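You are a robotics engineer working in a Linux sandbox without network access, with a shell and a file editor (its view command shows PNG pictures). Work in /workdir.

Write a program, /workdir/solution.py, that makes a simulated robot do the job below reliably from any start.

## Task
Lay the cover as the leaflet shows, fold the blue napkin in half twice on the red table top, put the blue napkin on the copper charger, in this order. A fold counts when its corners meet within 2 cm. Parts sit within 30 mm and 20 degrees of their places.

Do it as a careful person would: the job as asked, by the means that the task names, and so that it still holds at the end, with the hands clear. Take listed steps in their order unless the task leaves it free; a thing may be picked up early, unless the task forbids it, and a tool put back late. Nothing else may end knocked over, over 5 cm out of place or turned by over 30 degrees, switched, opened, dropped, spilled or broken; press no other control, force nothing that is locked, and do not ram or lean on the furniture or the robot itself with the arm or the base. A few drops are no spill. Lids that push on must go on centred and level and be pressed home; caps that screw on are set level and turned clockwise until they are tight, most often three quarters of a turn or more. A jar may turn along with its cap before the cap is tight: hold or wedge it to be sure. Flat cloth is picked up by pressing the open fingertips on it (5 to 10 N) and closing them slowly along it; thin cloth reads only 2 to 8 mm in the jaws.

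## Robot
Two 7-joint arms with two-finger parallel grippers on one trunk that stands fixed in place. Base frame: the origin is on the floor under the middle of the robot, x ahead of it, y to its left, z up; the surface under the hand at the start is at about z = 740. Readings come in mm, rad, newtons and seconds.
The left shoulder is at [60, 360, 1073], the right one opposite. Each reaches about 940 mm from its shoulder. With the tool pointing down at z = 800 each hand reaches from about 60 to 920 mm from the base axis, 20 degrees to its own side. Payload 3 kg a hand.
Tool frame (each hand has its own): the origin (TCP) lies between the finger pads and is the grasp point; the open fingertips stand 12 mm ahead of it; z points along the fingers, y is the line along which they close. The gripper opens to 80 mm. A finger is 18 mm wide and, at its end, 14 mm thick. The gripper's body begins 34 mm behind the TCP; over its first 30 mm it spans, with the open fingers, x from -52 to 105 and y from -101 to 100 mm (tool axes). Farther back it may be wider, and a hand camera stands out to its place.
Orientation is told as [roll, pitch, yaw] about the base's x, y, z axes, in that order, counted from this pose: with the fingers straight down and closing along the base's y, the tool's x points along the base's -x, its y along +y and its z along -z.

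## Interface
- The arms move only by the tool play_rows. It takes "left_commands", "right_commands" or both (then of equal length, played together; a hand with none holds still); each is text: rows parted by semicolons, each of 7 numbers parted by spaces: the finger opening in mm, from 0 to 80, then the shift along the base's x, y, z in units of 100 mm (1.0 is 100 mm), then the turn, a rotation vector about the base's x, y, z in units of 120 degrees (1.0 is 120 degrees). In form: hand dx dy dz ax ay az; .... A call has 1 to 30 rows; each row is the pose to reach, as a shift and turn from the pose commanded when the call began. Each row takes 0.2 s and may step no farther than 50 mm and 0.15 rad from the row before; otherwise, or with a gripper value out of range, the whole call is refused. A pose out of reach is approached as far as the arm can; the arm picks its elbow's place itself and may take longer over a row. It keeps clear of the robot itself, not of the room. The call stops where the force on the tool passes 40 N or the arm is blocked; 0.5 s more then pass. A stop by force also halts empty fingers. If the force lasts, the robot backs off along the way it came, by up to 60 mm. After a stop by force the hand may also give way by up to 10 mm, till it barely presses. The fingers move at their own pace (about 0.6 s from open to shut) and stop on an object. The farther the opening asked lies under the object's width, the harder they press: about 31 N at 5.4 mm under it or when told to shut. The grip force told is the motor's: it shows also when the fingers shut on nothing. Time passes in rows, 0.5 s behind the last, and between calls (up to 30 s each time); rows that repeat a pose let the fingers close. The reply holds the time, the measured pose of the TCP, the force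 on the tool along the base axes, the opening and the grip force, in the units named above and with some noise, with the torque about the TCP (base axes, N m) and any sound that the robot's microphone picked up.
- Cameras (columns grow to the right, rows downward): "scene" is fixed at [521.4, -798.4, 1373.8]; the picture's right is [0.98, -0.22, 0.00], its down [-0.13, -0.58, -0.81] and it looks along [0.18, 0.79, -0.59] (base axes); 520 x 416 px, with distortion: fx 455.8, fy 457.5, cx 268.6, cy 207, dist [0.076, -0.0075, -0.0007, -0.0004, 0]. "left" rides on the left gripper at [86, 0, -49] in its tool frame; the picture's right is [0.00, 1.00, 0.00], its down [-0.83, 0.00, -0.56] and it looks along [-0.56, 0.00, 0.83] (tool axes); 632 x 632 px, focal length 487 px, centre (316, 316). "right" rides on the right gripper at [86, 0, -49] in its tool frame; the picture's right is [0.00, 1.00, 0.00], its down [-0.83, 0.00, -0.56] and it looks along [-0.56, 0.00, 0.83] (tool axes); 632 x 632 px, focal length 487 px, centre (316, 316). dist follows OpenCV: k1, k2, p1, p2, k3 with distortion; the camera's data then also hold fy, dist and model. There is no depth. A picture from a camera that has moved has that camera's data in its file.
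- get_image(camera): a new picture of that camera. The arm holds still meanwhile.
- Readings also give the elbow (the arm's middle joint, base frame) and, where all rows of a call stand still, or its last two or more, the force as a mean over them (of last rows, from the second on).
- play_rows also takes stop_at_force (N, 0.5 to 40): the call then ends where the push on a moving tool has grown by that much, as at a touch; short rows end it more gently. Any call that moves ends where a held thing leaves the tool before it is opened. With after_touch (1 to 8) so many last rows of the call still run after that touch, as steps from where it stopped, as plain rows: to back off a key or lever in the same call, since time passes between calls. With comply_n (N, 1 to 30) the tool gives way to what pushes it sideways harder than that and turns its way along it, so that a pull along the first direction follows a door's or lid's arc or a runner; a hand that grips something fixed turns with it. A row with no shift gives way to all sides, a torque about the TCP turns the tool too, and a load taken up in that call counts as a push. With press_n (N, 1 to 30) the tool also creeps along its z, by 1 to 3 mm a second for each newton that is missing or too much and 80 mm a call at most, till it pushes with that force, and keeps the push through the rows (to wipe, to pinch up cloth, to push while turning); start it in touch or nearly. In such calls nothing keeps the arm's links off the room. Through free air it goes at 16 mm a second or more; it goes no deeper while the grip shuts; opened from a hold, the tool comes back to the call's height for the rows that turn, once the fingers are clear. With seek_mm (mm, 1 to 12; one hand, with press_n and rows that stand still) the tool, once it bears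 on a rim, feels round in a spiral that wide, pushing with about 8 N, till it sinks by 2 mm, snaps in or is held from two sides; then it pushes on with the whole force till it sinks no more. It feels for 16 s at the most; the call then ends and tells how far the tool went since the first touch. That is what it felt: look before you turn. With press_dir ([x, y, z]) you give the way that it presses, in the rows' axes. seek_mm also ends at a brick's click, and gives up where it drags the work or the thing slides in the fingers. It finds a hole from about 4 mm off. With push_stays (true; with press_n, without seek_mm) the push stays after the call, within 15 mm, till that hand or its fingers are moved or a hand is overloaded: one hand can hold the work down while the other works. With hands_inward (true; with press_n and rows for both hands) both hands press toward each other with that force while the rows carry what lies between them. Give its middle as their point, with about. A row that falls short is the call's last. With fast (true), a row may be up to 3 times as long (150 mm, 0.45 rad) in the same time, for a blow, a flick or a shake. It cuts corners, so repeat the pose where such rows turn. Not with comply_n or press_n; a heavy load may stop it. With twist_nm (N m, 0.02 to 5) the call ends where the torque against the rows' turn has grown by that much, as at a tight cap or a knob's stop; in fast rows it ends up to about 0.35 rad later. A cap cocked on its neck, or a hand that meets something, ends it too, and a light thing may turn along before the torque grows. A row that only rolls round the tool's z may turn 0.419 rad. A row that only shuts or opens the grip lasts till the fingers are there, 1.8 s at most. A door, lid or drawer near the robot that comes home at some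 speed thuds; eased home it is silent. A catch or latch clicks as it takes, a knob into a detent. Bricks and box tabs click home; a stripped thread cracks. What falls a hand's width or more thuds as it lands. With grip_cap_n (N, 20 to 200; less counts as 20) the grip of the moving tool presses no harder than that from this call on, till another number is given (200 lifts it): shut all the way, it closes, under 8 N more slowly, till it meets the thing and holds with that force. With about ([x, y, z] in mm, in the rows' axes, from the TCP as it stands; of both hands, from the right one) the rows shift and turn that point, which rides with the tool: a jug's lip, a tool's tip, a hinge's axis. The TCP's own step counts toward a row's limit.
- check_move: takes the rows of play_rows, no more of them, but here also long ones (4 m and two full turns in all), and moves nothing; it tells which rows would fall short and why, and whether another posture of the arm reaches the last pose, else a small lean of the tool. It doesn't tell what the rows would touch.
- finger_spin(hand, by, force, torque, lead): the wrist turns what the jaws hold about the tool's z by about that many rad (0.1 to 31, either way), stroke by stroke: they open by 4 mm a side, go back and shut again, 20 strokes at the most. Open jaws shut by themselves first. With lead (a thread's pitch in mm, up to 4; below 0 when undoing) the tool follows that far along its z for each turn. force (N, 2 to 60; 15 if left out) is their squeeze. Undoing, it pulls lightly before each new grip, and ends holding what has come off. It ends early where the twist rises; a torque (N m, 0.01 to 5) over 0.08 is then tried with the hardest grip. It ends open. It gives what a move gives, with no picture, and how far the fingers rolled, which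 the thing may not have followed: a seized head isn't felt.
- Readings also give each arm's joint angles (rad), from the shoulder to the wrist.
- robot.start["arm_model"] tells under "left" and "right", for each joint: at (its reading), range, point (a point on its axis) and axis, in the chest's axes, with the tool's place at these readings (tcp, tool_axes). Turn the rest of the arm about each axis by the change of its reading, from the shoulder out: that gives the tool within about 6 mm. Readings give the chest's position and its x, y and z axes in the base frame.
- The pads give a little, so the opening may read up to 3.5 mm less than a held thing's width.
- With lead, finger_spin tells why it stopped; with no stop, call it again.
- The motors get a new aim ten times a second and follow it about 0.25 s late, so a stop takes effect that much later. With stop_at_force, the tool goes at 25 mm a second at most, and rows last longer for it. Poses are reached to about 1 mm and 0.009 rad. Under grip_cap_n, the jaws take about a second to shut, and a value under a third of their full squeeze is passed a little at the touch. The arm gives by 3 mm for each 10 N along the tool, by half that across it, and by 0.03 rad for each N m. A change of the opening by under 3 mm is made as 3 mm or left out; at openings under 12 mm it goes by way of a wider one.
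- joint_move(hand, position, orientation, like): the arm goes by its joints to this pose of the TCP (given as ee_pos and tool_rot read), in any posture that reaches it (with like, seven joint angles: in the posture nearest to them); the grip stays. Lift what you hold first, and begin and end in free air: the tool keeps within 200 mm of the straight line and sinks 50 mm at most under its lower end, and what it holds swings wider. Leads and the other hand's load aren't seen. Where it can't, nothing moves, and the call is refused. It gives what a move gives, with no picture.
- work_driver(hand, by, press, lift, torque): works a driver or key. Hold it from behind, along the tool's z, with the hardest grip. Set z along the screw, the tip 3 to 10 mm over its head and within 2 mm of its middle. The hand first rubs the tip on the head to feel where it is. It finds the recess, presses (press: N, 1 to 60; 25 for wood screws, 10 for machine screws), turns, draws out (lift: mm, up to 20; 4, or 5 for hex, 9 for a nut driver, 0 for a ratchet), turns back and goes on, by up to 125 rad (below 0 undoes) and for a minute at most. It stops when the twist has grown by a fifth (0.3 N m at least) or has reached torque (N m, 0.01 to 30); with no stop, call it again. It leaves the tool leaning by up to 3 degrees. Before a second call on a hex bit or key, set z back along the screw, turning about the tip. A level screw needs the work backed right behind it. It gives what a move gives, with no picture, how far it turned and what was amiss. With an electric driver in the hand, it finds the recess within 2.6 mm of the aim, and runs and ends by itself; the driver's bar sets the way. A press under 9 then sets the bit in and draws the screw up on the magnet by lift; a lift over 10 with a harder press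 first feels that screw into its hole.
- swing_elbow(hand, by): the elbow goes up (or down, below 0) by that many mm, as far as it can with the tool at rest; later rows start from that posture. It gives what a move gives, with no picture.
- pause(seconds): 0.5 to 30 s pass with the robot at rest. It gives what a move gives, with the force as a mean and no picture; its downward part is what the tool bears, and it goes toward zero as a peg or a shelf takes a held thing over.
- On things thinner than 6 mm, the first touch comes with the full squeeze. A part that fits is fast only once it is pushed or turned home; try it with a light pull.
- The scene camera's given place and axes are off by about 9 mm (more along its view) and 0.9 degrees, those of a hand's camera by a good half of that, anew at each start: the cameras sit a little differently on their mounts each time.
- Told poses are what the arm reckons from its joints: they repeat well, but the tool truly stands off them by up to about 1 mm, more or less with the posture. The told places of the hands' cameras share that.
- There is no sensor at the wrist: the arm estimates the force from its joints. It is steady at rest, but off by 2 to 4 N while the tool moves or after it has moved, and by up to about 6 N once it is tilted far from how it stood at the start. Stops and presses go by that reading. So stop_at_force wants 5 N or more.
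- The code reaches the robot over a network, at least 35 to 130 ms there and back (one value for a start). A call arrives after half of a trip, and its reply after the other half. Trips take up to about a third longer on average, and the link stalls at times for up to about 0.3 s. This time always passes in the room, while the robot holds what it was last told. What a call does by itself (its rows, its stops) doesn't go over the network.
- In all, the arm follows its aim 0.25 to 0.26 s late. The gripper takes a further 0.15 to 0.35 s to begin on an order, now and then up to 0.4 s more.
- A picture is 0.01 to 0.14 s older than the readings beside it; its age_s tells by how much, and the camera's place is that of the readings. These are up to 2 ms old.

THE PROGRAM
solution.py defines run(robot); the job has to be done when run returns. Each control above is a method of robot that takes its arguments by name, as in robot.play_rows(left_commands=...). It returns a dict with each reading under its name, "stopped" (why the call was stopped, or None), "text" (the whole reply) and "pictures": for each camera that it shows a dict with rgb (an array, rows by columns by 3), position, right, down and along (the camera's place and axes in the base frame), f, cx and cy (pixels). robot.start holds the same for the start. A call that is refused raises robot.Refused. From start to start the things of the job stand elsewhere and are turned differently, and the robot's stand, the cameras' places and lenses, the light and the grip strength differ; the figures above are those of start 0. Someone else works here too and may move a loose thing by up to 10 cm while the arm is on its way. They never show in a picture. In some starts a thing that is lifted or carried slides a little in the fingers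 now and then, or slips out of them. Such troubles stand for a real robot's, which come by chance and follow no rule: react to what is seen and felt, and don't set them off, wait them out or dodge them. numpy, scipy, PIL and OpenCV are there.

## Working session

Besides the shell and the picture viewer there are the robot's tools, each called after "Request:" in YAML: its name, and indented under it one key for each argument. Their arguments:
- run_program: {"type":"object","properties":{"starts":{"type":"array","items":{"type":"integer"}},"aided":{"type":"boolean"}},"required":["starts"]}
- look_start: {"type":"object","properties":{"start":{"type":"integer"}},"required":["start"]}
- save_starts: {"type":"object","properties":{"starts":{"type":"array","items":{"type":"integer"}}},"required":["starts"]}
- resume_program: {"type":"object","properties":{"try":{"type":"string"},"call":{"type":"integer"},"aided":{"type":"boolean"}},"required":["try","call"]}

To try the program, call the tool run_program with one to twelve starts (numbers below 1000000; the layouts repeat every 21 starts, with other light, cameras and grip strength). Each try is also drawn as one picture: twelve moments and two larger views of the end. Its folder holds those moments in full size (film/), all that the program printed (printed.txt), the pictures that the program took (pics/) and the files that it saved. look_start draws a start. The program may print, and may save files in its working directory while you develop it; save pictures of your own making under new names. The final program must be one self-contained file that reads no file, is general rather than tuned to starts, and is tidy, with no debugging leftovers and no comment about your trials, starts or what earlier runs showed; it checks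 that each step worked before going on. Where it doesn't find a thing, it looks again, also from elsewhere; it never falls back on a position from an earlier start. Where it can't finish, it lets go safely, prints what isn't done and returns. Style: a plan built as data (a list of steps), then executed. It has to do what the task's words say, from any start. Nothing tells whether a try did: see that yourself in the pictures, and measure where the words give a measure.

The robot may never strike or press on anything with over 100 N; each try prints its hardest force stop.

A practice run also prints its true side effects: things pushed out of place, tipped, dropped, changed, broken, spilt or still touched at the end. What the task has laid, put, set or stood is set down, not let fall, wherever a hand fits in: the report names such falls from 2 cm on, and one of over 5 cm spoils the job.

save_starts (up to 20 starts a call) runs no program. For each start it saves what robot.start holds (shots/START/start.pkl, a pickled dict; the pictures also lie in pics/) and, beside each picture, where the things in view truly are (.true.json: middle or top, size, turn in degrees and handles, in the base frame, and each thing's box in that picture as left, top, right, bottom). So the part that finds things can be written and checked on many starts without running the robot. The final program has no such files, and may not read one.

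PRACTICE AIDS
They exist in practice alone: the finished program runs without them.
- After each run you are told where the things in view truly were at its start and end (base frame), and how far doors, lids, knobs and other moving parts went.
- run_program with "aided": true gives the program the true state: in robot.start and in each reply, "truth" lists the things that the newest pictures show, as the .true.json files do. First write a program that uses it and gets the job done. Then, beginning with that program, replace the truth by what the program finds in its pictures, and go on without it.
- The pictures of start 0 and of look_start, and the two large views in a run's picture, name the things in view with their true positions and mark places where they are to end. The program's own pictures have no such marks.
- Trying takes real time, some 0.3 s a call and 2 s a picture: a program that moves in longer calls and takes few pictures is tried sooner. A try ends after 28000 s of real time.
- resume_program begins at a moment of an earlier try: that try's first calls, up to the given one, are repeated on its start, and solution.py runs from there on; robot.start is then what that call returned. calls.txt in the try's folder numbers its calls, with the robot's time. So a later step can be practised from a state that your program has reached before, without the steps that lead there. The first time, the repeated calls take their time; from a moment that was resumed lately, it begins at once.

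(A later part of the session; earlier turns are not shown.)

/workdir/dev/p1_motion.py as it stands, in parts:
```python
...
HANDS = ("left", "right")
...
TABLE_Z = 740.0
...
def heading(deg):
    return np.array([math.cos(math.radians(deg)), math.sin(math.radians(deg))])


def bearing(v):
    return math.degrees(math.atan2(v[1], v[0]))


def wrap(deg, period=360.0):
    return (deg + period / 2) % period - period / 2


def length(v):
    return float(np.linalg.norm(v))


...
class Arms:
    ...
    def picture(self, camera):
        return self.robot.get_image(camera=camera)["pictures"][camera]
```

View /workdir/tmp/a.png

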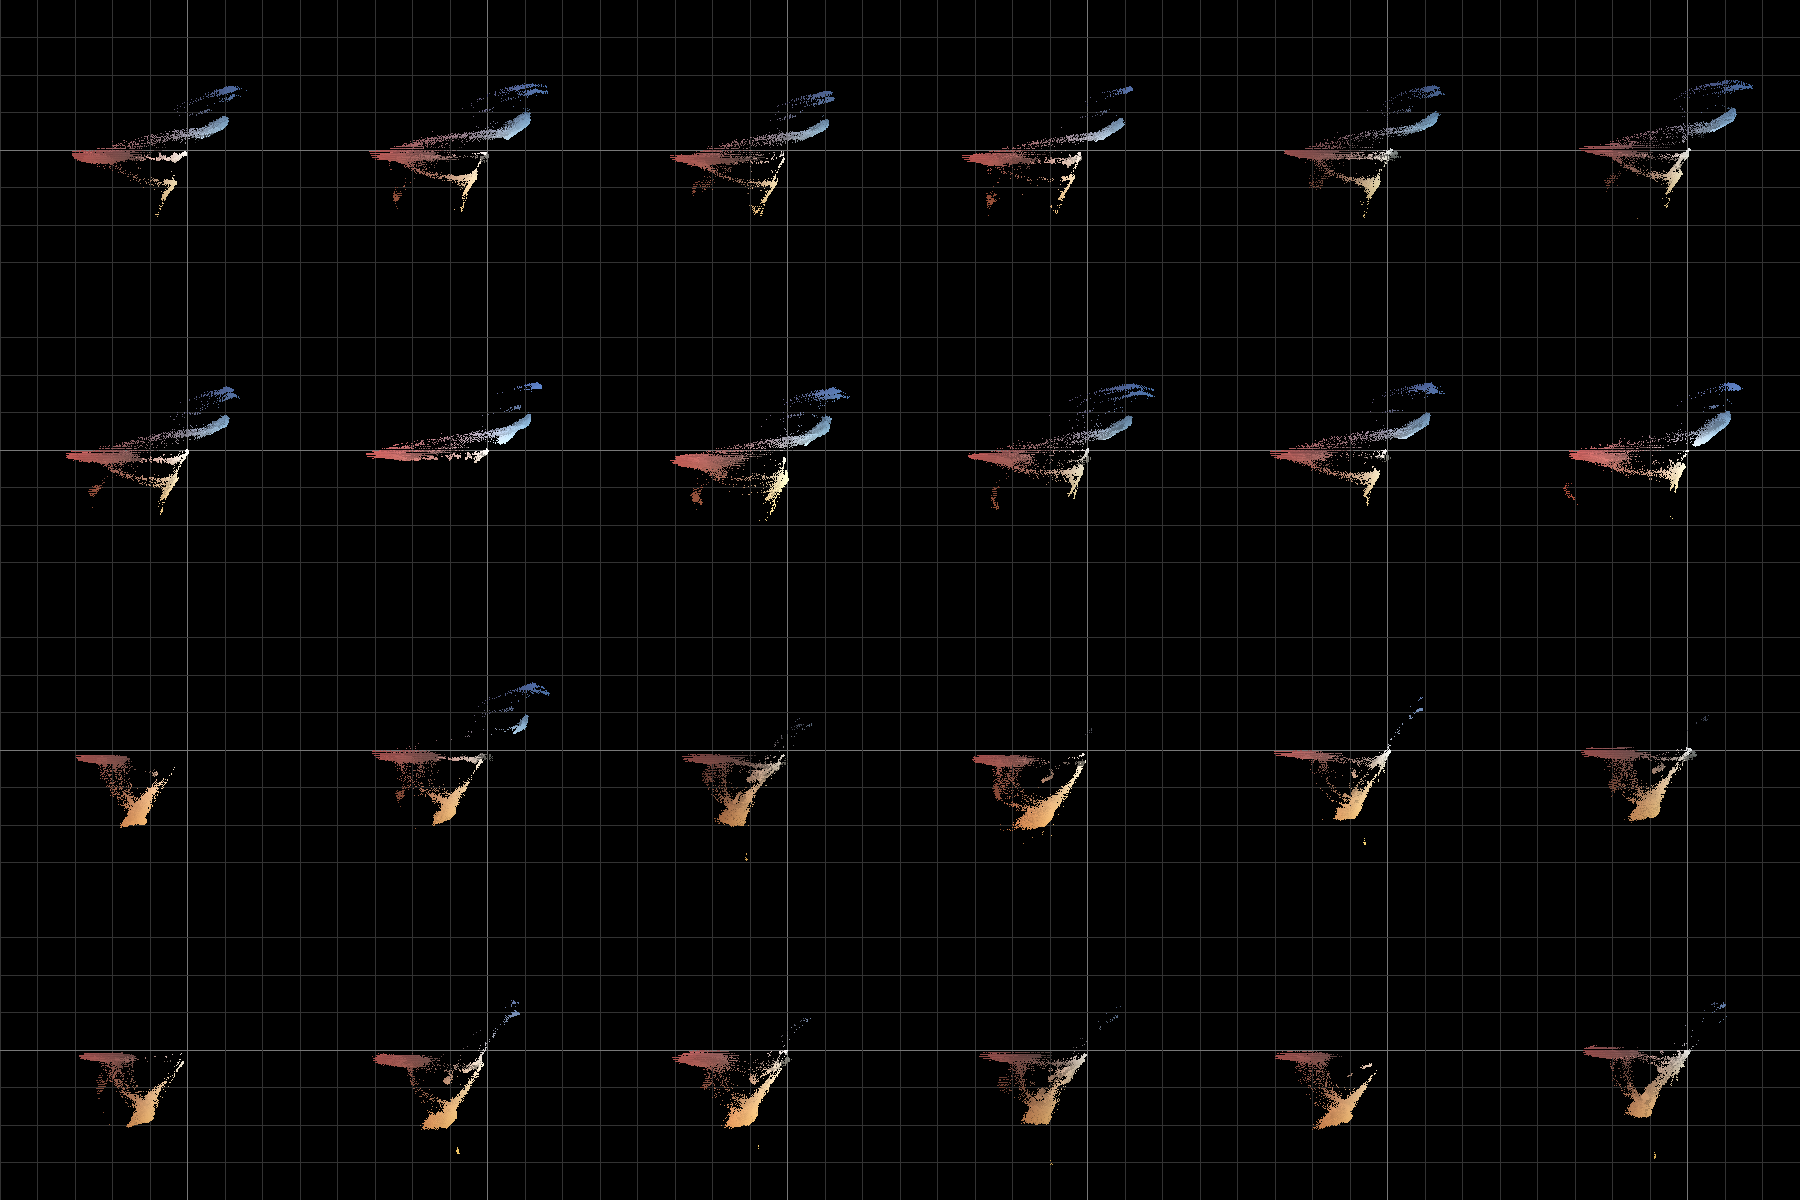

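```bash
cd /workdir; cat > dev/p2_view.py <<'EOF'

# ---------------------------------------------------------------- pictures

CHARGER_RADIUS, CHARGER_RIM_Z, CHARGER_WELL_Z = 151.0, 753.5, 745.0
NO_MOUNT_ERROR = np.zeros(6)


class View:
    """A hand camera's picture, with the correction found for that camera's mount."""

    def __init__(self, picture, mount=NO_MOUNT_ERROR):
        self.told_at = np.array(picture["position"], float)
        told = np.array([picture["right"], picture["down"], picture["along"]], float).T
        self.told_axes = Rotation.from_matrix(told).as_matrix()
        self.f, self.centre = picture["f"], np.array([picture["cx"], picture["cy"]]) - 0.5
        self.rgb = cv2.GaussianBlur(picture["rgb"].astype(np.float32), (0, 0), 0.8)
        red, green, blue = np.moveaxis(self.rgb + 4.0, 2, 0)
        self.green = np.log(green / red)        # the table is far below 0, white is 0
        self.blue = np.log(blue / green)        # gold is below 0, blue things above
        self.light = self.rgb.mean(axis=2)
        self.shape = self.light.shape
        self.remount(mount)

    def remount(self, mount):
        self.at = self.told_at + self.told_axes @ mount[:3]
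        self.axes = self.told_axes @ Rotation.from_rotvec(mount[3:], degrees=True).as_matrix()
        return self

    def project(self, points):
        local = (np.asarray(points, float) - self.at) @ self.axes
        return self.centre + self.f * local[..., :2] / np.maximum(local[..., 2:], 1.0)

    def rays(self, pixels):
        flat = (np.asarray(pixels, float) - self.centre) / self.f
        return np.concatenate([flat, np.ones_like(flat[..., :1])], axis=-1) @ self.axes.T

    def ground(self, pixels, z):
        """Where these pixels' rays meet the level plane at that height."""
        rays = self.rays(pixels)
        return self.at[:2] + rays[..., :2] * (z - self.at[2]) / np.minimum(rays[..., 2:], -0.02)

    def clear(self, pixels, margin=4):
        """Whether pixels lie in the picture and off the two corners that the open fingers fill."""
        height, width = self.shape
        u, v = pixels[..., 0], pixels[..., 1]
        inside = (u >= margin) & (u < width - margin) & (v >= margin) & (v < height - margin)
        return inside & ((v < 0.70 * height) | (np.abs(u - width / 2) < 0.23 * width))

    def sample(self, image, pixels):
        return ndimage.map_coordinates(image, [pixels[..., 1], pixels[..., 0]], order=1, mode="nearest")

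    def off_table(self):
        return (self.green > -0.26) | (self.blue < -0.14) | (self.blue > 0.12)

    def copper(self):
        return (self.blue < -0.17) & (self.green > -0.55) & (self.green < 0.0)


def with_z(xy, z):
    xy = np.asarray(xy, float)
    return np.concatenate([xy, np.full_like(xy[..., :1], z)], axis=-1)


def circle(centre, radius, count=24):
    angles = np.linspace(0, 2 * math.pi, count, endpoint=False)
    return np.asarray(centre)[:2] + radius * np.stack([np.cos(angles), np.sin(angles)], axis=1)


def blobs(mask, least):
    """Outlines of a mask's connected parts of at least that many pixels, the largest first."""
    outlines, _ = cv2.findContours(mask.astype(np.uint8), cv2.RETR_EXTERNAL, cv2.CHAIN_APPROX_NONE)
    outlines = [o[:, 0] for o in outlines if cv2.contourArea(o) >= least]
    return sorted(outlines, key=cv2.contourArea, reverse=True)


def morph(mask, operation, size):
    kernel = cv2.getStructuringElement(cv2.MORPH_ELLIPSE, (size, size))
    return cv2.morphologyEx(mask.astype(np.uint8), operation, kernel) > 0


def find_charger(view):
    """The charger's middle and pixels on its rim, or None."""
    for outline in blobs(morph(view.copper(), cv2.MORPH_OPEN, 5), 8000)[:2]:
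        points = view.ground(outline[view.clear(outline)], CHARGER_RIM_Z)
        if len(points) < 200:
            continue
        inside = view.ground(outline.mean(axis=0), CHARGER_RIM_Z)
        fit = optimize.least_squares(lambda c: np.linalg.norm(points - c, axis=1) - CHARGER_RADIUS,
                                     inside, loss="cauchy", f_scale=4.0)
        rim = rim_pixels(view, fit.x)
        if len(rim) >= 50 and np.median(np.abs(fit.fun)) < 6.0:
            return fit.x, rim
    return None


def rim_pixels(view, centre):
    """Sub-pixel points where the copper gives way to the table, sought along radii."""
    radii = np.arange(CHARGER_RADIUS - 14, CHARGER_RADIUS + 18, 0.25)
    spokes = view.project(with_z(np.stack([circle(centre, r, 180) for r in radii], axis=1), CHARGER_RIM_Z))
    spokes = spokes[view.clear(spokes).all(axis=1)]
    found = []
    for spoke, green, covered in zip(spokes, view.sample(view.rgb[..., 1], spokes),
                                     view.sample(view.off_table().astype(float), spokes)):
        if covered[:8].min() < 0.5 or covered[-24:].max() > 0.5:
            continue
        last = np.flatnonzero(covered > 0.5)[-1]
        near = np.arange(max(last - 12, 1), last + 12)
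        found.append(spoke[near[np.argmax(green[near - 1] - green[near + 1])]])
    return np.array(found).reshape(-1, 2)


def fit_mount(sightings, centre):
    """The mount error that makes several views of the rim agree; also the rim's middle and misfit."""
    prior = np.array([5.0, 5.0, 5.0, 0.5, 0.5, 0.5])

    def misfit(x):
        errors = [np.linalg.norm(view.remount(x[:6]).ground(rim, CHARGER_RIM_Z) - x[6:], axis=1) - CHARGER_RADIUS
                  for view, rim in sightings]
        return np.concatenate(errors + [2.0 * x[:6] / prior])

    fit = optimize.least_squares(misfit, np.concatenate([NO_MOUNT_ERROR, centre]), loss="soft_l1", f_scale=1.0)
    return fit.x[:6], fit.x[6:], float(np.median(np.abs(fit.fun[:-6])))

EOF
cat > tmp/cal.py <<'EOF'
import pickle,glob,sys
exec(open('dev/p1_motion.py').read()+open('dev/p2_view.py').read())
np.set_printoptions(precision=2,suppress=True,linewidth=200)
for f in sorted(glob.glob('runs/008*/log.pkl')):
    log=pickle.load(open(f,'rb'))
    T={t['name']:t for e in log for t in e['truth']}
    for h in HANDS:
        S=[];cs=[]
        for e in log:
            if e['hand']==h and e['tag']=='cal':
                v=View(e['pic']); r=find_charger(v)
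                if r: S.append((v,r[1])); cs.append(r[0])
        c0=np.array(T['copper charger']['centre'][:2])
        m,c,e=fit_mount(S,cs[0])
        m2,c2,e2=fit_mount([S[0],S[2],S[-1]],cs[0])
        # free radius and height
        def mis(x):
            return np.concatenate([np.linalg.norm(v.remount(x[:6]).ground(r,x[8])-x[6:8],axis=1)-x[9] for v,r in S]+[2*x[:6]/[5,5,5,.5,.5,.5]])
        x=optimize.least_squares(mis,[*m,*c,753.5,151],loss='soft_l1').x
        # tea light check
        errs=[]
        for en in log:
            if en['hand']!=h: continue
            v=View(en['pic'],m); p=v.project([*T['gold tea light']['centre'][:2],770])
            if not v.clear(p,30): continue
            for o in blobs((np.abs(v.green)<0.1)&(v.blue>-0.15)&(v.blue<0.05)&(v.light>150),200):
                if length(o.mean(0)-p)<10: errs.append(v.ground(o,770).mean(0)-T['gold tea light']['centre'][:2])
        print(f[5:16],h,[len(r) for v,r in S],m,c-c0,round(e,2),'| 3v',m2-m,'| z,R',x[8:],np.array(errs).round(1).tolist())
EOF
python3 tmp/cal.py
```

```text
008_start11 left [180, 180, 180, 180] [-0.61  2.81  1.27  0.45  0.68 -0.09] [-0.93 -0.82] 0.45 | 3v [ 1.06  1.48 -0.05  0.19 -0.16  0.22] | z,R [756.06 148.98] [[-0.5, -1.4], [-0.4, -0.6], [-0.1, -0.8]]
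008_start11 right [180, 180, 180, 180] [-2.79  1.05 -7.4  -0.08  0.03 -0.6 ] [-1.67 -0.42] 0.46 | 3v [ 2.69  1.46 -0.24  0.21 -0.42  0.5 ] | z,R [754.85 148.99] [[-1.9, -0.5], [-3.4, -1.7], [-2.4, -0.6]]
008_start14 left [180, 180, 99, 133] [-5.98 -0.39  5.83  0.21  0.52 -0.53] [-0.53  0.68] 0.49 | 3v [ 0.1   1.12  0.04  0.14  0.09 -0.09] | z,R [754.38 145.96] [[-2.1, 0.4], [-2.9, 2.7], [-0.9, 0.1]]
008_start14 right [180, 180, 180, 180] [-7.82  2.19 -2.74  0.24  0.72 -0.62] [ 0.67 -0.89] 0.57 | 3v [ 5.12  1.96 -0.32  0.29 -0.81  0.93] | z,R [755.04 148.09] [[-2.9, -0.7], [-1.6, 0.3], [-4.4, -0.6], [-2.3, -0.6]]
008_start7/ left [180, 180, 180, 180] [-2.25  4.2  -1.24  0.3   0.47  0.64] [0.38 0.52] 0.4 | 3v [-2.84  0.85  0.09  0.12  0.44 -0.46] | z,R [754.72 148.48] [[-0.2, 0.2], [-1.8, 0.9]]
008_start7/ right [180, 180, 180, 180] [1.46 5.24 3.63 0.2  0.09 0.25] [-1.07  1.17] 0.35 | 3v [ 0.4   1.05 -0.06  0.14 -0.08  0.12] | z,R [755.46 150.04] [[-2.6, -1.3], [-3.6, -1.1], [-2.5, 1.8]]
008_start8/ left [180, 180, 180, 180] [-1.91  3.58 -3.23  0.78  0.67  0.71] [ 0.41 -0.39] 0.46 | 3v [-3.58  1.79  0.02  0.25  0.57 -0.52] | z,R [757.14 146.24] [[0.9, 0.5], [0.4, 1.5]]
008_start8/ right [171, 180, 180, 143] [-2.37 -3.09  6.42  0.21 -0.07  0.06] [0.1  0.32] 0.33 | 3v [-0.24  1.51 -0.16  0.21  0.03  0.02] | z,R [755.84 150.05] [[-0.0, -1.4], [0.2, 0.7]]
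```

```bash
cd /workdir; cat >> dev/p2_view.py <<'EOF'

class Chart:
    """A view redrawn from straight above on a level plane, a pixel to the mm: rows x, columns y."""

    def __init__(self, view, z, low=None, high=None):
        if low is None:
            height, width = view.shape
            seen = view.ground([[0, 0], [width, 0], [0, height], [width, height]], z)
            low = np.maximum(seen.min(axis=0), (330, -800))
            high = np.minimum(seen.max(axis=0), (1150, 800))
        self.view, self.z, self.origin = view, z, np.floor(low)
        size = np.maximum(np.ceil(high) - self.origin, 80).astype(int)
        self.points = self.origin + np.moveaxis(np.indices(size), 0, 2)
        self.pixels = view.project(with_z(self.points, z)).astype(np.float32)
        self.seen = view.clear(self.pixels)

    def draw(self, image):
        return cv2.remap(image.astype(np.float32), self.pixels, None, cv2.INTER_LINEAR,
                         borderMode=cv2.BORDER_REPLICATE)

    def mask(self, mask):
        return (self.draw(mask) > 0.5) & self.seen

    def place(self, outline):
        """Base coordinates of an outline's (column, row) points."""
        return self.origin + np.asarray(outline, float)[..., ::-1]

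    def value(self, image, xy):
        where = np.moveaxis(np.asarray(xy, float) - self.origin, -1, 0)
        return ndimage.map_coordinates(image.astype(np.float32), where, order=1, mode="constant")

EOF
sed -i 's/^CHARGER_RADIUS, CHARGER_RIM_Z, CHARGER_WELL_Z = .*/CHARGER_RADIUS, CHARGER_RIM_Z, CHARGER_WELL_Z = 150.0, 754.5, 745.0/' dev/p2_view.py
cat > dev/data.py <<'EOF'
import pickle,glob,sys,json
def load(pattern):
    out=[]
    for f in sorted(glob.glob(pattern)):
        log=pickle.load(open(f,'rb'))
        T={t['name']:t for e in log for t in e['truth']}
        for h in HANDS:
            S=[];cs=[]
            for e in log:
                if e['hand']==h and e['tag']=='cal':
                    v=View(e['pic']); r=find_charger(v)
                    if r: S.append((v,r[1])); cs.append(r[0])
            m,c,e=fit_mount(S,cs[0])
            for k,e in enumerate(log):
                if e['hand']==h: out.append((f.split('/')[1]+':%d'%k,e['tag'],View(e['pic'],m),T))
    return out
def shots():
    out=[]
    for i in range(20):
        d=pickle.load(open(f'shots/{i}/start.pkl','rb'))
        T={t['name']:t for c in ('scene','left','right') for t in json.load(open(f'shots/{i}/pics/000_{c}.true.json'))['things']}
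        for h in HANDS: out.append((f'shot{i}{h}','start',View(d['pictures'][h]),T))
    return out
NAMES={'fork':'dessert fork','spoon':'dessert spoon','glass':'blue shot glass','box':'pink favour box','light':'gold tea light'}
np.set_printoptions(precision=1,suppress=True,linewidth=200)
EOF
cat > tmp/v.py <<'EOF'
exec(open('dev/p1_motion.py').read()+open('dev/p2_view.py').read()+open('dev/data.py').read())
D=load('runs/008*/log.pkl')
rows=[]
for n,z,hx,hy in (('box',780,50,50),('light',770,50,50),('glass',808,50,50),('fork',747,33,100),('spoon',747,33,100)):
    ts=[]
    for name,tag,v,T in D:
        t=T[NAMES[n]]; c=np.array(t['centre'][:2])
        if not v.clear(v.project([*c,z]),60): continue
        if n in('fork','spoon') and tag!='survey': continue
        ch=Chart(v,z,c-[hx,hy],c+[hx,hy]); ts.append(ch.draw(v.rgb)[...,::-1])
    k=600//ts[0].shape[1]
    ts=ts[::max(1,len(ts)//k)][:k]
    while len(ts)<k: ts.append(ts[-1]*0)
    rows.append(np.hstack(ts))
cv2.imwrite('tmp/a.png',cv2.resize(np.vstack(rows),None,fx=3,fy=3,interpolation=cv2.INTER_CUBIC))
EOF
python3 tmp/v.py
```

```text
[ WARN:0@1.587] global loadsave.cpp:1063 imwrite_ Unsupported depth image for selected encoder is fallbacked to CV_8U.
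```

View /workdir/tmp/a.png

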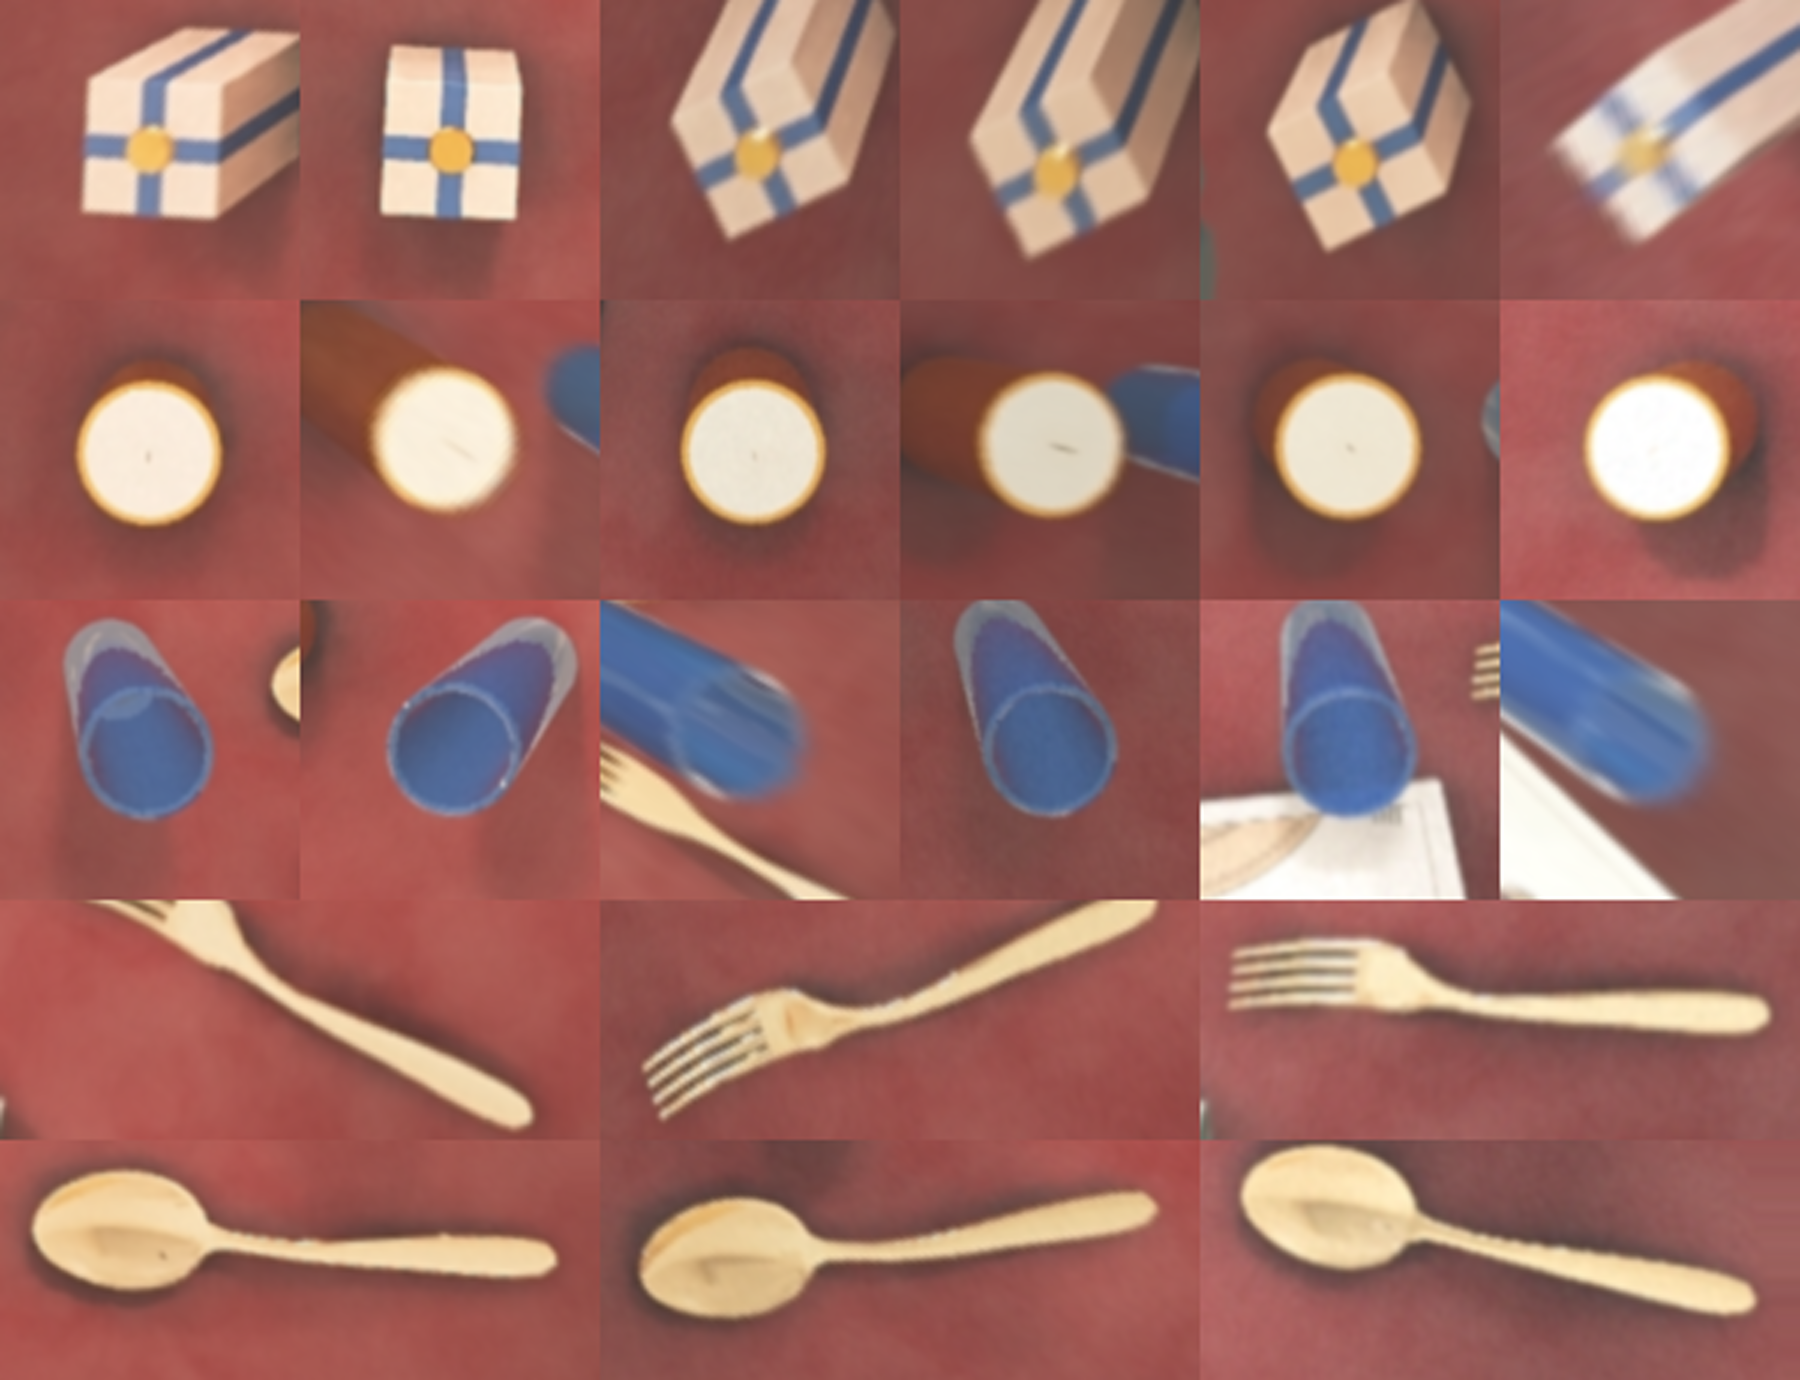

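```bash
cd /workdir; cat > dev/p3_parts.py <<'EOF'

# ---------------------------------------------------------------- the parts of the cover

Spot = namedtuple("Spot", "xy yaw")
Part = namedtuple("Part", "height width grip_z opening symmetry outline")
# A mark is a colour that a part shows (weight above 0) or lacks (below 0) at points of its own frame.
Mark = namedtuple("Mark", "colour points weight")
Pattern = namedtuple("Pattern", "z marks least")

HANDLE = [(-90, 3), (-83, 6.5), (-68, 7), (-40, 5.5), (0, 3.5), (14, 3.2)]
FORK_PROFILE = np.array(HANDLE + [(23, 5), (35, 10.5), (48, 11), (90, 10)])
SPOON_PROFILE = np.array(HANDLE + [(31, 3.5), (36, 11), (46, 17), (60, 19.5), (74, 17), (84, 11), (89, 3)])
GLASS_TOP, GLASS_FOOT = (22.0, 808.0), (17.0, 740.0)       # radius, height


def both_sides(profile):
    return np.vstack([profile, profile[::-1] * [1, -1]])


def square(half):
    return half * np.array([[1.0, 1], [-1, 1], [-1, -1], [1, -1]])


PARTS = {
    "fork": Part(14, 7, 753.5, 32, 360, both_sides(FORK_PROFILE)),
    "spoon": Part(15, 9, 753.5, 32, 360, both_sides(SPOON_PROFILE)),
    "glass": Part(68, 42, 786.0, 70, 0, circle((0, 0), 23, 16)),
    "favour box": Part(42, 45, 764.0, 74, 90, square(23)),
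    "tea light": Part(30, 48, 758.0, 74, 0, circle((0, 0), 24, 16)),
}


def patterns():
    grid = np.moveaxis(np.mgrid[-100:101:2, -40:41:2], 0, 2).reshape(-1, 2).astype(float)
    along, across = np.abs(grid).T
    radius = np.hypot(along, across)

    def cutlery(profile):
        outline = both_sides(profile).astype(np.float32)
        depth = np.array([cv2.pointPolygonTest(outline, tuple(p), True) for p in grid])
        head, around = grid[:, 0] > 28, (depth < -3) & (depth > -9)
        return Pattern(747.0, [Mark("gold", grid[(depth > 0.5) & head], 0.5),
                               Mark("gold", grid[(depth > 0.5) & ~head], 0.5),
                               Mark("gold", grid[around & head], -0.6),
                               Mark("gold", grid[around & ~head], -0.4)], 0.62)

    lid, arms = np.maximum(along, across) <= 20, np.minimum(along, across)
    return {
        "fork": cutlery(FORK_PROFILE),
        "spoon": cutlery(SPOON_PROFILE),
        "glass": Pattern(804.0, [Mark("cobalt", grid[radius <= 17], 1.0)], 0.7),
        "favour box": Pattern(780.0, [Mark("bluish", grid[lid & (arms <= 2) & (radius > 9)], 0.6),
                                      Mark("pale", grid[lid & (arms >= 6)], 0.4)], 0.75),
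        "tea light": Pattern(769.5, [Mark("white", grid[radius <= 20], 1.0),
                                     Mark("white", grid[(radius >= 24) & (radius <= 28)], -1.0)], 0.72),
    }


PATTERNS = patterns()


def colour(view, name):
    """How surely each pixel shows that colour, from 0 to 1."""
    def above(values, level, softness=0.04):
        return np.clip(0.5 + (values - level) / (2 * softness), 0, 1)

    green, blue = view.green, view.blue
    bright = above(view.light, 1.15 * np.median(view.light[~view.off_table()]), 8.0)
    return {
        "gold": lambda: above(green, -0.24) * above(-blue, 0.0, 0.02) * bright,
        "pale": lambda: above(green, -0.32) * above(-blue, -0.02) * bright,
        "white": lambda: above(green, -0.11) * above(blue, -0.125, 0.02) * above(-blue, -0.05) * bright,
        "bluish": lambda: above(green, -0.12) * above(blue, 0.05),
        "cobalt": lambda: above(green, -0.1) * above(blue, 0.28),
    }[name]()


def placed(points, spot):
    """Points of a part's own frame, where they lie on the table."""
    return spot.xy + np.asarray(points) @ np.array([heading(spot.yaw), heading(spot.yaw + 90)])


def match_pattern(view, name):
    """The spot where the view shows most of a part's pattern, and how much of it."""
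    pattern, symmetry = PATTERNS[name], PARTS[name].symmetry
    chart = Chart(view, pattern.z)
    layers = {m.colour: chart.draw(colour(view, m.colour)) * chart.seen for m in pattern.marks}
    coarse = {c: cv2.GaussianBlur(layer, (0, 0), 1.2)[::2, ::2] for c, layer in layers.items()}
    reach = int(max(np.linalg.norm(m.points, axis=1).max() for m in pattern.marks) / 2) + 2
    best = (-math.inf, None)
    for yaw in np.arange(0, max(symmetry, 1), 5 if symmetry == 360 else 10):
        kernels = {c: np.zeros((2 * reach + 1,) * 2, np.float32) for c in layers}
        for mark in pattern.marks:
            cells = np.rint(placed(mark.points / 2, Spot(reach, yaw))).astype(int)
            np.add.at(kernels[mark.colour], tuple(cells.T), mark.weight / len(cells))
        score = sum(cv2.filter2D(coarse[c], -1, kernels[c], borderType=cv2.BORDER_CONSTANT) for c in layers)
        cell = np.unravel_index(score.argmax(), score.shape)
        if score[cell] > best[0]:
            best = (score[cell], np.array([*(chart.origin + 2 * np.array(cell)), yaw]))

    def share(x, images):
        return sum(m.weight * chart.value(images[m.colour], placed(m.points, Spot(x[:2], x[2]))).mean()
                   for m in pattern.marks)

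    smooth = {c: cv2.GaussianBlur(layer, (0, 0), 1.5) for c, layer in layers.items()}
    simplex = best[1] + np.vstack([np.zeros(3), 2.0 * np.eye(3)])
    x = optimize.minimize(lambda x: -share(x, smooth), best[1], method="Nelder-Mead",
                          options={"initial_simplex": simplex, "xatol": 0.1, "fatol": 1e-3}).x
    return Spot(x[:2], wrap(x[2], symmetry) if symmetry else 0.0), share(x, layers)


def fit_glass(view, near):
    """The middle of an upright glass whose outline fits the blue patch near that point, or None."""
    chart = Chart(view, GLASS_TOP[1], near - 110, near + 110)
    body = morph(chart.mask((view.green > -0.2) & (view.blue > 0.03)), cv2.MORPH_OPEN, 5)
    outlines = [o for o in blobs(body, 800) if cv2.pointPolygonTest(o, (110, 110), False) > 0]
    if not outlines:
        return None
    points = chart.place(outlines[0])
    radii, heights = np.linspace(GLASS_TOP, GLASS_FOOT, 15).T
    shrink = (view.at[2] - GLASS_TOP[1]) / (view.at[2] - heights)

    def outside(centre):
        middles = view.at[:2] + (centre - view.at[:2]) * shrink[:, None]
        return (np.linalg.norm(points[:, None] - middles, axis=2) - radii * shrink).min(axis=1)

    away = heading(bearing(near - view.at[:2]))
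    fits = [optimize.least_squares(outside, near + d * away, loss="cauchy", f_scale=1.5) for d in (0, 15, 30)]
    fit = min(fits, key=lambda f: f.cost)
    return Spot(fit.x, 0.0) if (np.abs(fit.fun) < 3).sum() > 80 else None


def find_part(view, name):
    """Where the view shows a part, whole and the right way up, or None."""
    spot, share = match_pattern(view, name)
    if share < PATTERNS[name].least:
        return None
    if name == "glass":
        spot = fit_glass(view, spot.xy)
    if spot is None:
        return None
    outline = with_z(placed(PARTS[name].outline, spot), PATTERNS[name].z)
    return spot if view.clear(view.project(outline)).all() else None

EOF
cat > tmp/t.py <<'EOF'
import time
exec(open('dev/p1_motion.py').read()+open('dev/p2_view.py').read()+open('dev/p3_parts.py').read()+open('dev/data.py').read())
NAMES={'fork':'dessert fork','spoon':'dessert spoon','glass':'blue shot glass','favour box':'pink favour box','tea light':'gold tea light'}
D=load('runs/008*/log.pkl')+shots()
for n in PARTS:
    t0=time.time();good=[];bad=[];miss=[];errs=[];fp=[]
    for name,tag,v,T in D:
        t=T[NAMES[n]]; tr=Spot(np.array(t['centre'][:2]),t['yaw'])
        vis=v.clear(v.project(with_z(placed(PARTS[n].outline,tr),PATTERNS[n].z)),10).all()
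        s,sh=match_pattern(v,n); f=find_part(v,n) if sh>PATTERNS[n].least else None
        ok=length(s.xy-tr.xy)<(40 if n=='glass' else 22)
        (good if ok and vis else bad if not ok else []).append(round(float(sh),2))
        if vis and f is None: miss.append((name,round(float(sh),2),round(length(tr.xy-v.at[:2]))))
        if f is not None:
            if length(f.xy-tr.xy)>22: fp.append((name,round(float(sh),2),f.xy.round().tolist()))
            elif tag!='start' and length(tr.xy-v.at[:2])<330: errs.append([*(f.xy-tr.xy),wrap(f.yaw-tr.yaw,PARTS[n].symmetry) if PARTS[n].symmetry else 0])
    print(n,'t',round((time.time()-t0)/len(D),2),'good',len(good),sorted(good)[:6],np.median(good),'bad',sorted(bad)[-6:],'\n  miss',miss,'\n  fp',fp,'\n  err',len(errs),np.mean(errs,0),np.abs(errs).max(0))
EOF
python3 tmp/t.py
```

```text
fork t 0.63 good 3 [0.8, 0.83, 0.83] 0.83 bad [0.79, 0.79, 0.81, 0.81, 0.85, 0.85] 
  miss [('shot4left', 0.75, 390), ('shot5left', 0.74, 470), ('shot12left', 0.79, 439), ('shot14left', 0.69, 399), ('shot17left', 0.85, 398), ('shot18left', 0.77, 385)] 
  fp [('008_start11:4', 0.71, [776.0, 301.0]), ('008_start11:5', 0.73, [775.0, 302.0]), ('008_start11:9', 0.81, [1141.0, 495.0]), ('008_start14:4', 0.71, [729.0, 195.0]), ('008_start14:5', 0.73, [730.0, 196.0]), ('008_start7:0', 0.63, [1140.0, -29.0]), ('008_start7:9', 0.73, [1139.0, 588.0]), ('008_start8:9', 0.68, [1139.0, 500.0]), ('shot0left', 0.7, [775.0, 345.0]), ('shot1left', 0.7, [740.0, 289.0]), ('shot2left', 0.73, [743.0, 294.0]), ('shot3left', 0.73, [766.0, 296.0]), ('shot6left', 0.7, [775.0, 302.0]), ('shot7left', 0.71, [739.0, 399.0]), ('shot8left', 0.72, [752.0, 263.0]), ('shot10left', 0.71, [772.0, 270.0]), ('shot11left', 0.67, [777.0, 296.0]), ('shot13left', 0.72, [763.0, 250.0]),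 ('shot16left', 0.71, [734.0, 327.0]), ('shot19left', 0.74, [726.0, 280.0])] 
  err 2 [-1.   1.4 -0.8] [1.7 1.9 1.1]
spoon t 0.52 good 27 [0.74, 0.82, 0.82, 0.82, 0.83, 0.84] 0.89 bad [0.63, 0.64, 0.65, 0.68, 0.68, 0.7] 
  miss [('008_start7:9', 0.82, 733)] 
  fp [('008_start11:9', 0.68, [1141.0, 479.0])] 
  err 6 [1.4 0.5 0.8] [2.5 1.7 1.3]
glass t 0.05 good 21 [0.84, 0.96, 0.96, 0.97, 0.97, 0.97] 0.99 bad [0.84, 0.85, 0.89, 0.9, 0.98, 0.98] 
  miss [('shot8right', 0.97, 296)] 
  fp [] 
  err 8 [ 1.1 -0.3  0. ] [2.8 1.8 0. ]
favour box t 0.16 good 21 [0.73, 0.82, 0.87, 0.88, 0.88, 0.9] 0.98 bad [0.66, 0.66, 0.66, 0.66, 0.66, 0.67] 
  miss [('008_start8:3', 0.73, 541)] 
  fp [] 
  err 5 [0.5 0.6 0.3] [1.8 1.8 0.8]
tea light t 0.06 good 24 [0.93, 0.93, 0.94, 0.95, 0.96, 0.96] 0.99 bad [0.65, 0.66, 0.66, 0.66, 0.67, 0.68] 
  miss [('008_start8:9', 0.62, 574)] 
  fp [] 
  err 10 [ 0. -0.  0.] [2. 2. 0.]
```

```bash
cd /workdir; python3 - <<'EOF'
s=open('dev/p3_parts.py').read()
old=s[s.index("    def cutlery(profile):"):s.index("    lid, arms =")]
new='''    def depth_in(profile):
        outline = both_sides(profile).astype(np.float32)
        return np.array([cv2.pointPolygonTest(outline, tuple(p), True) for p in grid])

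    def cutlery(depth, head_weight, *more):
        head, around = grid[:, 0] > 28, (depth < -3) & (depth > -9)
        return Pattern(747.0, [Mark("gold", grid[(depth > 0.5) & head], head_weight),
                               Mark("gold", grid[(depth > 0.5) & ~head], 0.5),
                               Mark("gold", grid[around & head], -0.6),
                               Mark("gold", grid[around & ~head], -0.4), *more], 0.72)

    fork, spoon = depth_in(FORK_PROFILE), depth_in(SPOON_PROFILE)
'''
s=s.replace(old,new)
s=s.replace('''cutlery(FORK_PROFILE),''','''cutlery(fork, 0.6, Mark("gold", grid[(spoon > 1) & (fork < -3)], -0.6)),''').replace("cutlery(SPOON_PROFILE),","cutlery(spoon, 0.5),")
s=s.replace("    return {\n        \"fork\": cutlery","    return {\n        \"fork\": cutlery")
s=s.replace("-1.0)], 0.72),","-1.0)], 0.78),")
open('dev/p3_parts.py','w').write(s)
s=open('dev/p2_view.py').read()
s=s.replace("(1150, 800))","(1060, 800))")
s=s.replace("        self.seen = view.clear(self.pixels)\n","        steep = np.linalg.norm(self.points - view.at[:2], axis=2) < 1.9 * (view.at[2] - z)\n        self.seen = view.clear(self.pixels) & steep\n")
open('dev/p2_view.py','w').write(s)
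EOF
python3 tmp/t.py
```

```text
fork t 0.51 good 9 [0.73, 0.73, 0.74, 0.76, 0.78, 0.79] 0.78 bad [0.87, 0.87, 0.88, 0.89, 0.89, 0.95] 
  miss [('008_start11:9', 0.73, 811), ('008_start7:9', 0.57, 753), ('shot1left', 0.67, 394), ('shot4left', 0.85, 390), ('shot5left', 0.67, 470), ('shot6left', 0.69, 374), ('shot7left', 0.71, 470), ('shot10left', 0.72, 433), ('shot11left', 0.66, 500), ('shot12left', 0.88, 439), ('shot13left', 0.68, 367), ('shot14left', 0.72, 399), ('shot16left', 0.69, 319), ('shot17left', 0.71, 398), ('shot18left', 0.87, 385)] 
  fp [('shot0left', 0.73, [776.0, 345.0])] 
  err 4 [-2.1  1.9 -1.2] [3.5 3.4 1.5]
spoon t 0.51 good 26 [0.74, 0.82, 0.82, 0.83, 0.84, 0.84] 0.89 bad [0.61, 0.61, 0.63, 0.65, 0.68, 0.7] 
  miss [('008_start7:9', 0.46, 733)] 
  fp [] 
  err 6 [1.4 0.5 0.8] [2.5 1.7 1.3]
glass t 0.05 good 18 [0.84, 0.96, 0.97, 0.97, 0.97, 0.98] 0.99 bad [0.84, 0.85, 0.85, 0.89, 0.9, 0.97] 
  miss [('008_start11:9', 0.0, 608), ('008_start7:9', 0.0, 621), ('shot8right', 0.97, 296)] 
  fp [] 
  err 8 [ 1.1 -0.3  0. ] [2.8 1.8 0. ]
favour box t 0.15 good 17 [0.88, 0.9, 0.91, 0.92, 0.95, 0.96] 0.98 bad [0.62, 0.62, 0.65, 0.65, 0.66, 0.69] 
  miss [('008_start11:3', 0.4, 511), ('008_start14:9', 0.69, 459), ('008_start7:3', 0.4, 590), ('008_start8:3', 0.6, 541)] 
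  fp [] 
  err 5 [0.5 0.6 0.3] [1.8 1.8 0.8]
tea light t 0.06 good 22 [0.5, 0.65, 0.94, 0.95, 0.96, 0.97] 0.99 bad [0.66, 0.66, 0.66, 0.67, 0.67, 0.68] 
  miss [('008_start11:9', 0.52, 510), ('008_start14:9', 0.5, 477), ('008_start7:9', 0.62, 544), ('008_start8:8', 0.65, 488), ('008_start8:9', 0.62, 574)] 
  fp [] 
  err 10 [ 0. -0.  0.] [2. 2. 0.]
```

```bash
cd /workdir; cat > tmp/t2.py <<'EOF'
exec(open('dev/p1_motion.py').read()+open('dev/p2_view.py').read()+open('dev/p3_parts.py').read()+open('dev/data.py').read())
D=[d for d in shots() if 'left' in d[0]]
ts=[]
for name,tag,v,T in D[:12]:
    s,sh=match_pattern(v,'fork')
    ch=Chart(v,747,s.xy-[60,110],s.xy+[60,110]); im=np.dstack([ch.draw(colour(v,'gold'))*ch.seen*255]*3).astype(np.uint8)
    im=cv2.resize(im,None,fx=2,fy=2)
    cv2.polylines(im,[((placed(PARTS['fork'].outline,s)-ch.origin)[:,::-1]*2).astype(np.int32)],True,(0,0,255))
    cv2.putText(im,'%.2f'%sh,(5,15),0,.5,(0,255,0)); ts.append(im[:240,:440])
cv2.imwrite('tmp/a.png',np.vstack([np.hstack(ts[i:i+4]) for i in range(0,12,4)]))
EOF
python3 tmp/t2.py
```

```text
(no output)
```

View /workdir/tmp/a.png

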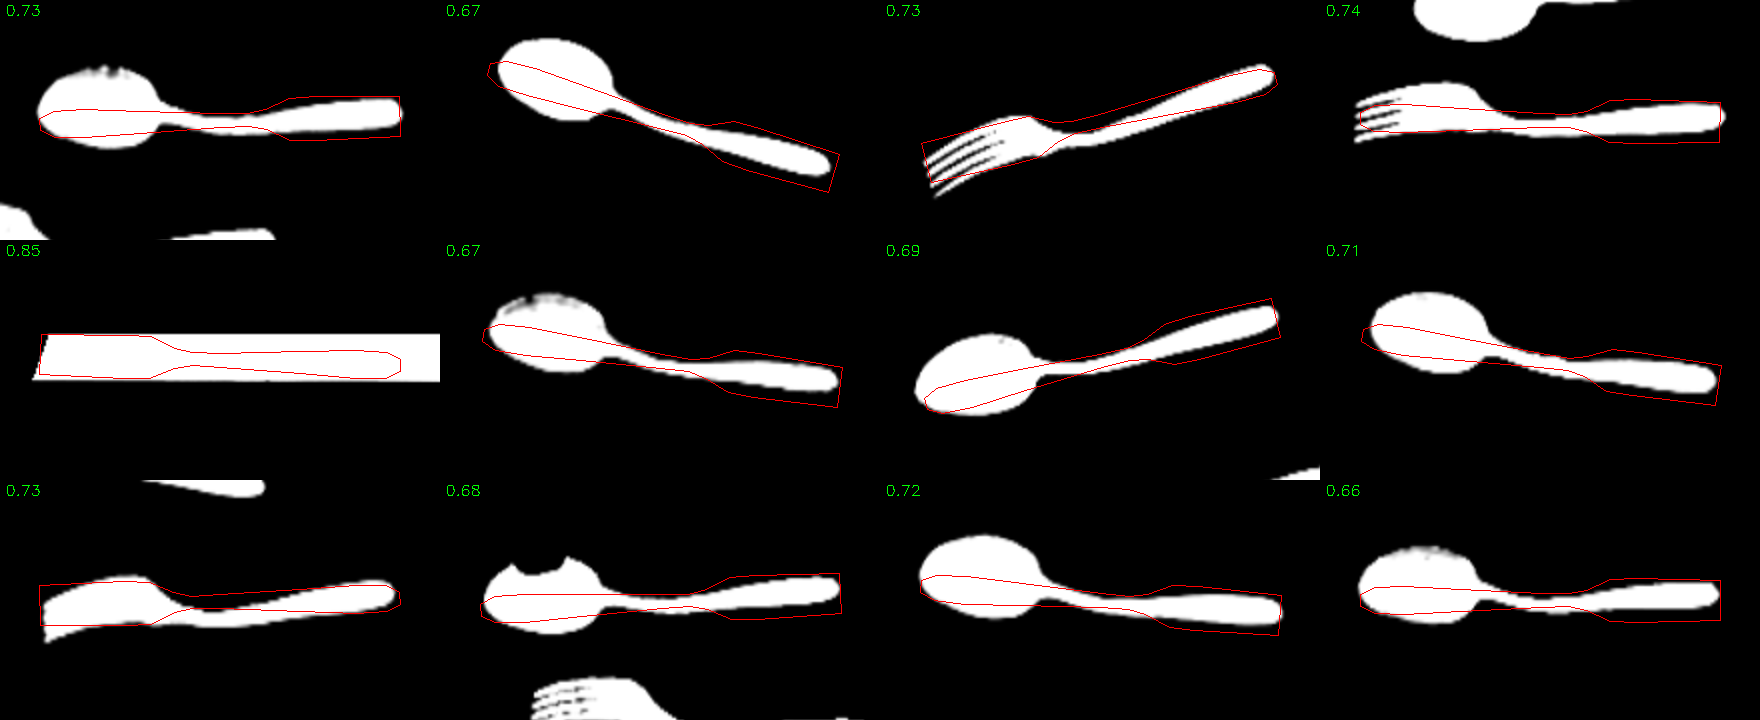

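```bash
cd /workdir; python3 - <<'EOF'
s=open('dev/p3_parts.py').read()
a=s.index("def patterns():"); b=s.index("def colour(")
s=s[:a]+'''def patterns():
    grid = np.moveaxis(np.mgrid[-30:31:2, -30:31:2], 0, 2).reshape(-1, 2).astype(float)
    radius, lid, arms = np.hypot(*grid.T), np.abs(grid).max(axis=1) <= 20, np.abs(grid).min(axis=1)
    return {
        "glass": Pattern(804.0, [Mark("cobalt", grid[radius <= 17], 1.0)], 0.7),
        "favour box": Pattern(780.0, [Mark("bluish", grid[lid & (arms <= 2) & (radius > 9)], 0.6),
                                      Mark("pale", grid[lid & (arms >= 6)], 0.4)], 0.78),
        "tea light": Pattern(769.5, [Mark("white", grid[radius <= 20], 1.0),
                                     Mark("white", grid[(radius >= 24) & (radius <= 28)], -1.0)], 0.78),
    }


PATTERNS = patterns()


'''+s[b:]
s=s.replace("np.arange(0, max(symmetry, 1), 5 if symmetry == 360 else 10)","np.arange(0, max(symmetry, 1), 10)")
a=s.index("def find_part(")
s=s[:a]+'''def find_cutlery(view, name):
    """The fork or the spoon: a slim golden patch, told apart by the width of its head."""
    chart = Chart(view, TABLE_Z + 7)
    gold = morph(chart.draw(colour(view, "gold")) > 0.5, cv2.MORPH_CLOSE, 5)
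    bulky = morph(morph(gold, cv2.MORPH_OPEN, 45), cv2.MORPH_DILATE, 5)
    head_width = 2 * PARTS[name].outline[:, 1].max()
    for outline in blobs(gold & ~bulky & chart.seen, 1200):
        points = chart.place(outline)
        if not (chart.value(chart.seen, np.vstack([points + d for d in square(3)])) > 0.5).all():
            continue
        axis = np.linalg.svd(points - points.mean(axis=0), full_matrices=False)[2][0]
        along, across = points @ axis, points @ [-axis[1], axis[0]]
        if not 168 < np.ptp(along) < 194:
            continue
        slices = np.minimum((along - along.min()) / np.ptp(along) * 18, 17).astype(int)
        widths = np.array([np.ptp(across[slices == k]) for k in range(18)])
        middles = np.array([across[slices == k].min() for k in range(18)]) + widths / 2
        ends = widths[1:5].mean(), widths[13:17].mean()
        if abs(max(ends) / (0.93 * head_width) - 1) > 0.25 or min(ends) > 0.8 * max(ends) or widths[8:10].max() > 16:
            continue
        lean, offset = np.polyfit(np.linspace(-85, 85, 18), middles, 1)
        xy = axis * (along.min() + along.max()) / 2 + np.array([-axis[1], axis[0]]) * offset
        return Spot(xy, wrap(bearing(axis) + math.degrees(lean) + (180 if ends[0] > ends[1] else 0)))
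    return None


def find_part(view, name):
    """Where the view shows a part, whole and the right way up, or None."""
    if name not in PATTERNS:
        return find_cutlery(view, name)
    spot, share = match_pattern(view, name)
    if share < PATTERNS[name].least:
        return None
    if name == "glass":
        spot = fit_glass(view, spot.xy)
    if spot is None:
        return None
    outline = with_z(placed(PARTS[name].outline, spot), PATTERNS[name].z)
    return spot if view.clear(view.project(outline)).all() else None

'''
open('dev/p3_parts.py','w').write(s)
EOF
cat > tmp/t.py <<'EOF'
import time
exec(open('dev/p1_motion.py').read()+open('dev/p2_view.py').read()+open('dev/p3_parts.py').read()+open('dev/data.py').read())
NAMES={'fork':'dessert fork','spoon':'dessert spoon','glass':'blue shot glass','favour box':'pink favour box','tea light':'gold tea light'}
D=load('runs/008*/log.pkl')+shots()
for n in (sys.argv[1:] or PARTS):
    t0=time.time();miss=[];errs=[];fp=[];nv=0
    for name,tag,v,T in D:
        t=T[NAMES[n]]; tr=Spot(np.array(t['centre'][:2]),t['yaw'])
        vis=v.clear(v.project(with_z(placed(PARTS[n].outline,tr),735+PARTS[n].height)),10).all() and length(tr.xy-v.at[:2])<480
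        f=find_part(v,n); nv+=vis
        if vis and f is None: miss.append((name,round(length(tr.xy-v.at[:2]))))
        if f is not None:
            dy=wrap(f.yaw-tr.yaw,PARTS[n].symmetry) if PARTS[n].symmetry else 0
            if length(f.xy-tr.xy)>22 or abs(dy)>8: fp.append((name,f.xy.round().tolist(),dy))
            elif tag!='start' and length(tr.xy-v.at[:2])<430: errs.append([*(f.xy-tr.xy),dy])
    print(n,'t',round((time.time()-t0)/len(D),2),nv,'\n  miss',miss,'\n  fp',fp,'\n  err',len(errs),np.mean(errs,0),np.abs(errs).max(0))
EOF
python3 tmp/t.py fork spoon
```

```text
fork t 0.06 21 
  miss [] 
  fp [('008_start7:9', [621.0, -57.0], 156.82564272173795)] 
  err 5 [-1.2  0.  -0.6] [2.7 1.8 0.8]
spoon t 0.06 25 
  miss [] 
  fp [] 
  err 8 [ 1.1 -1.   0.7] [1.9 2.5 1.3]
```

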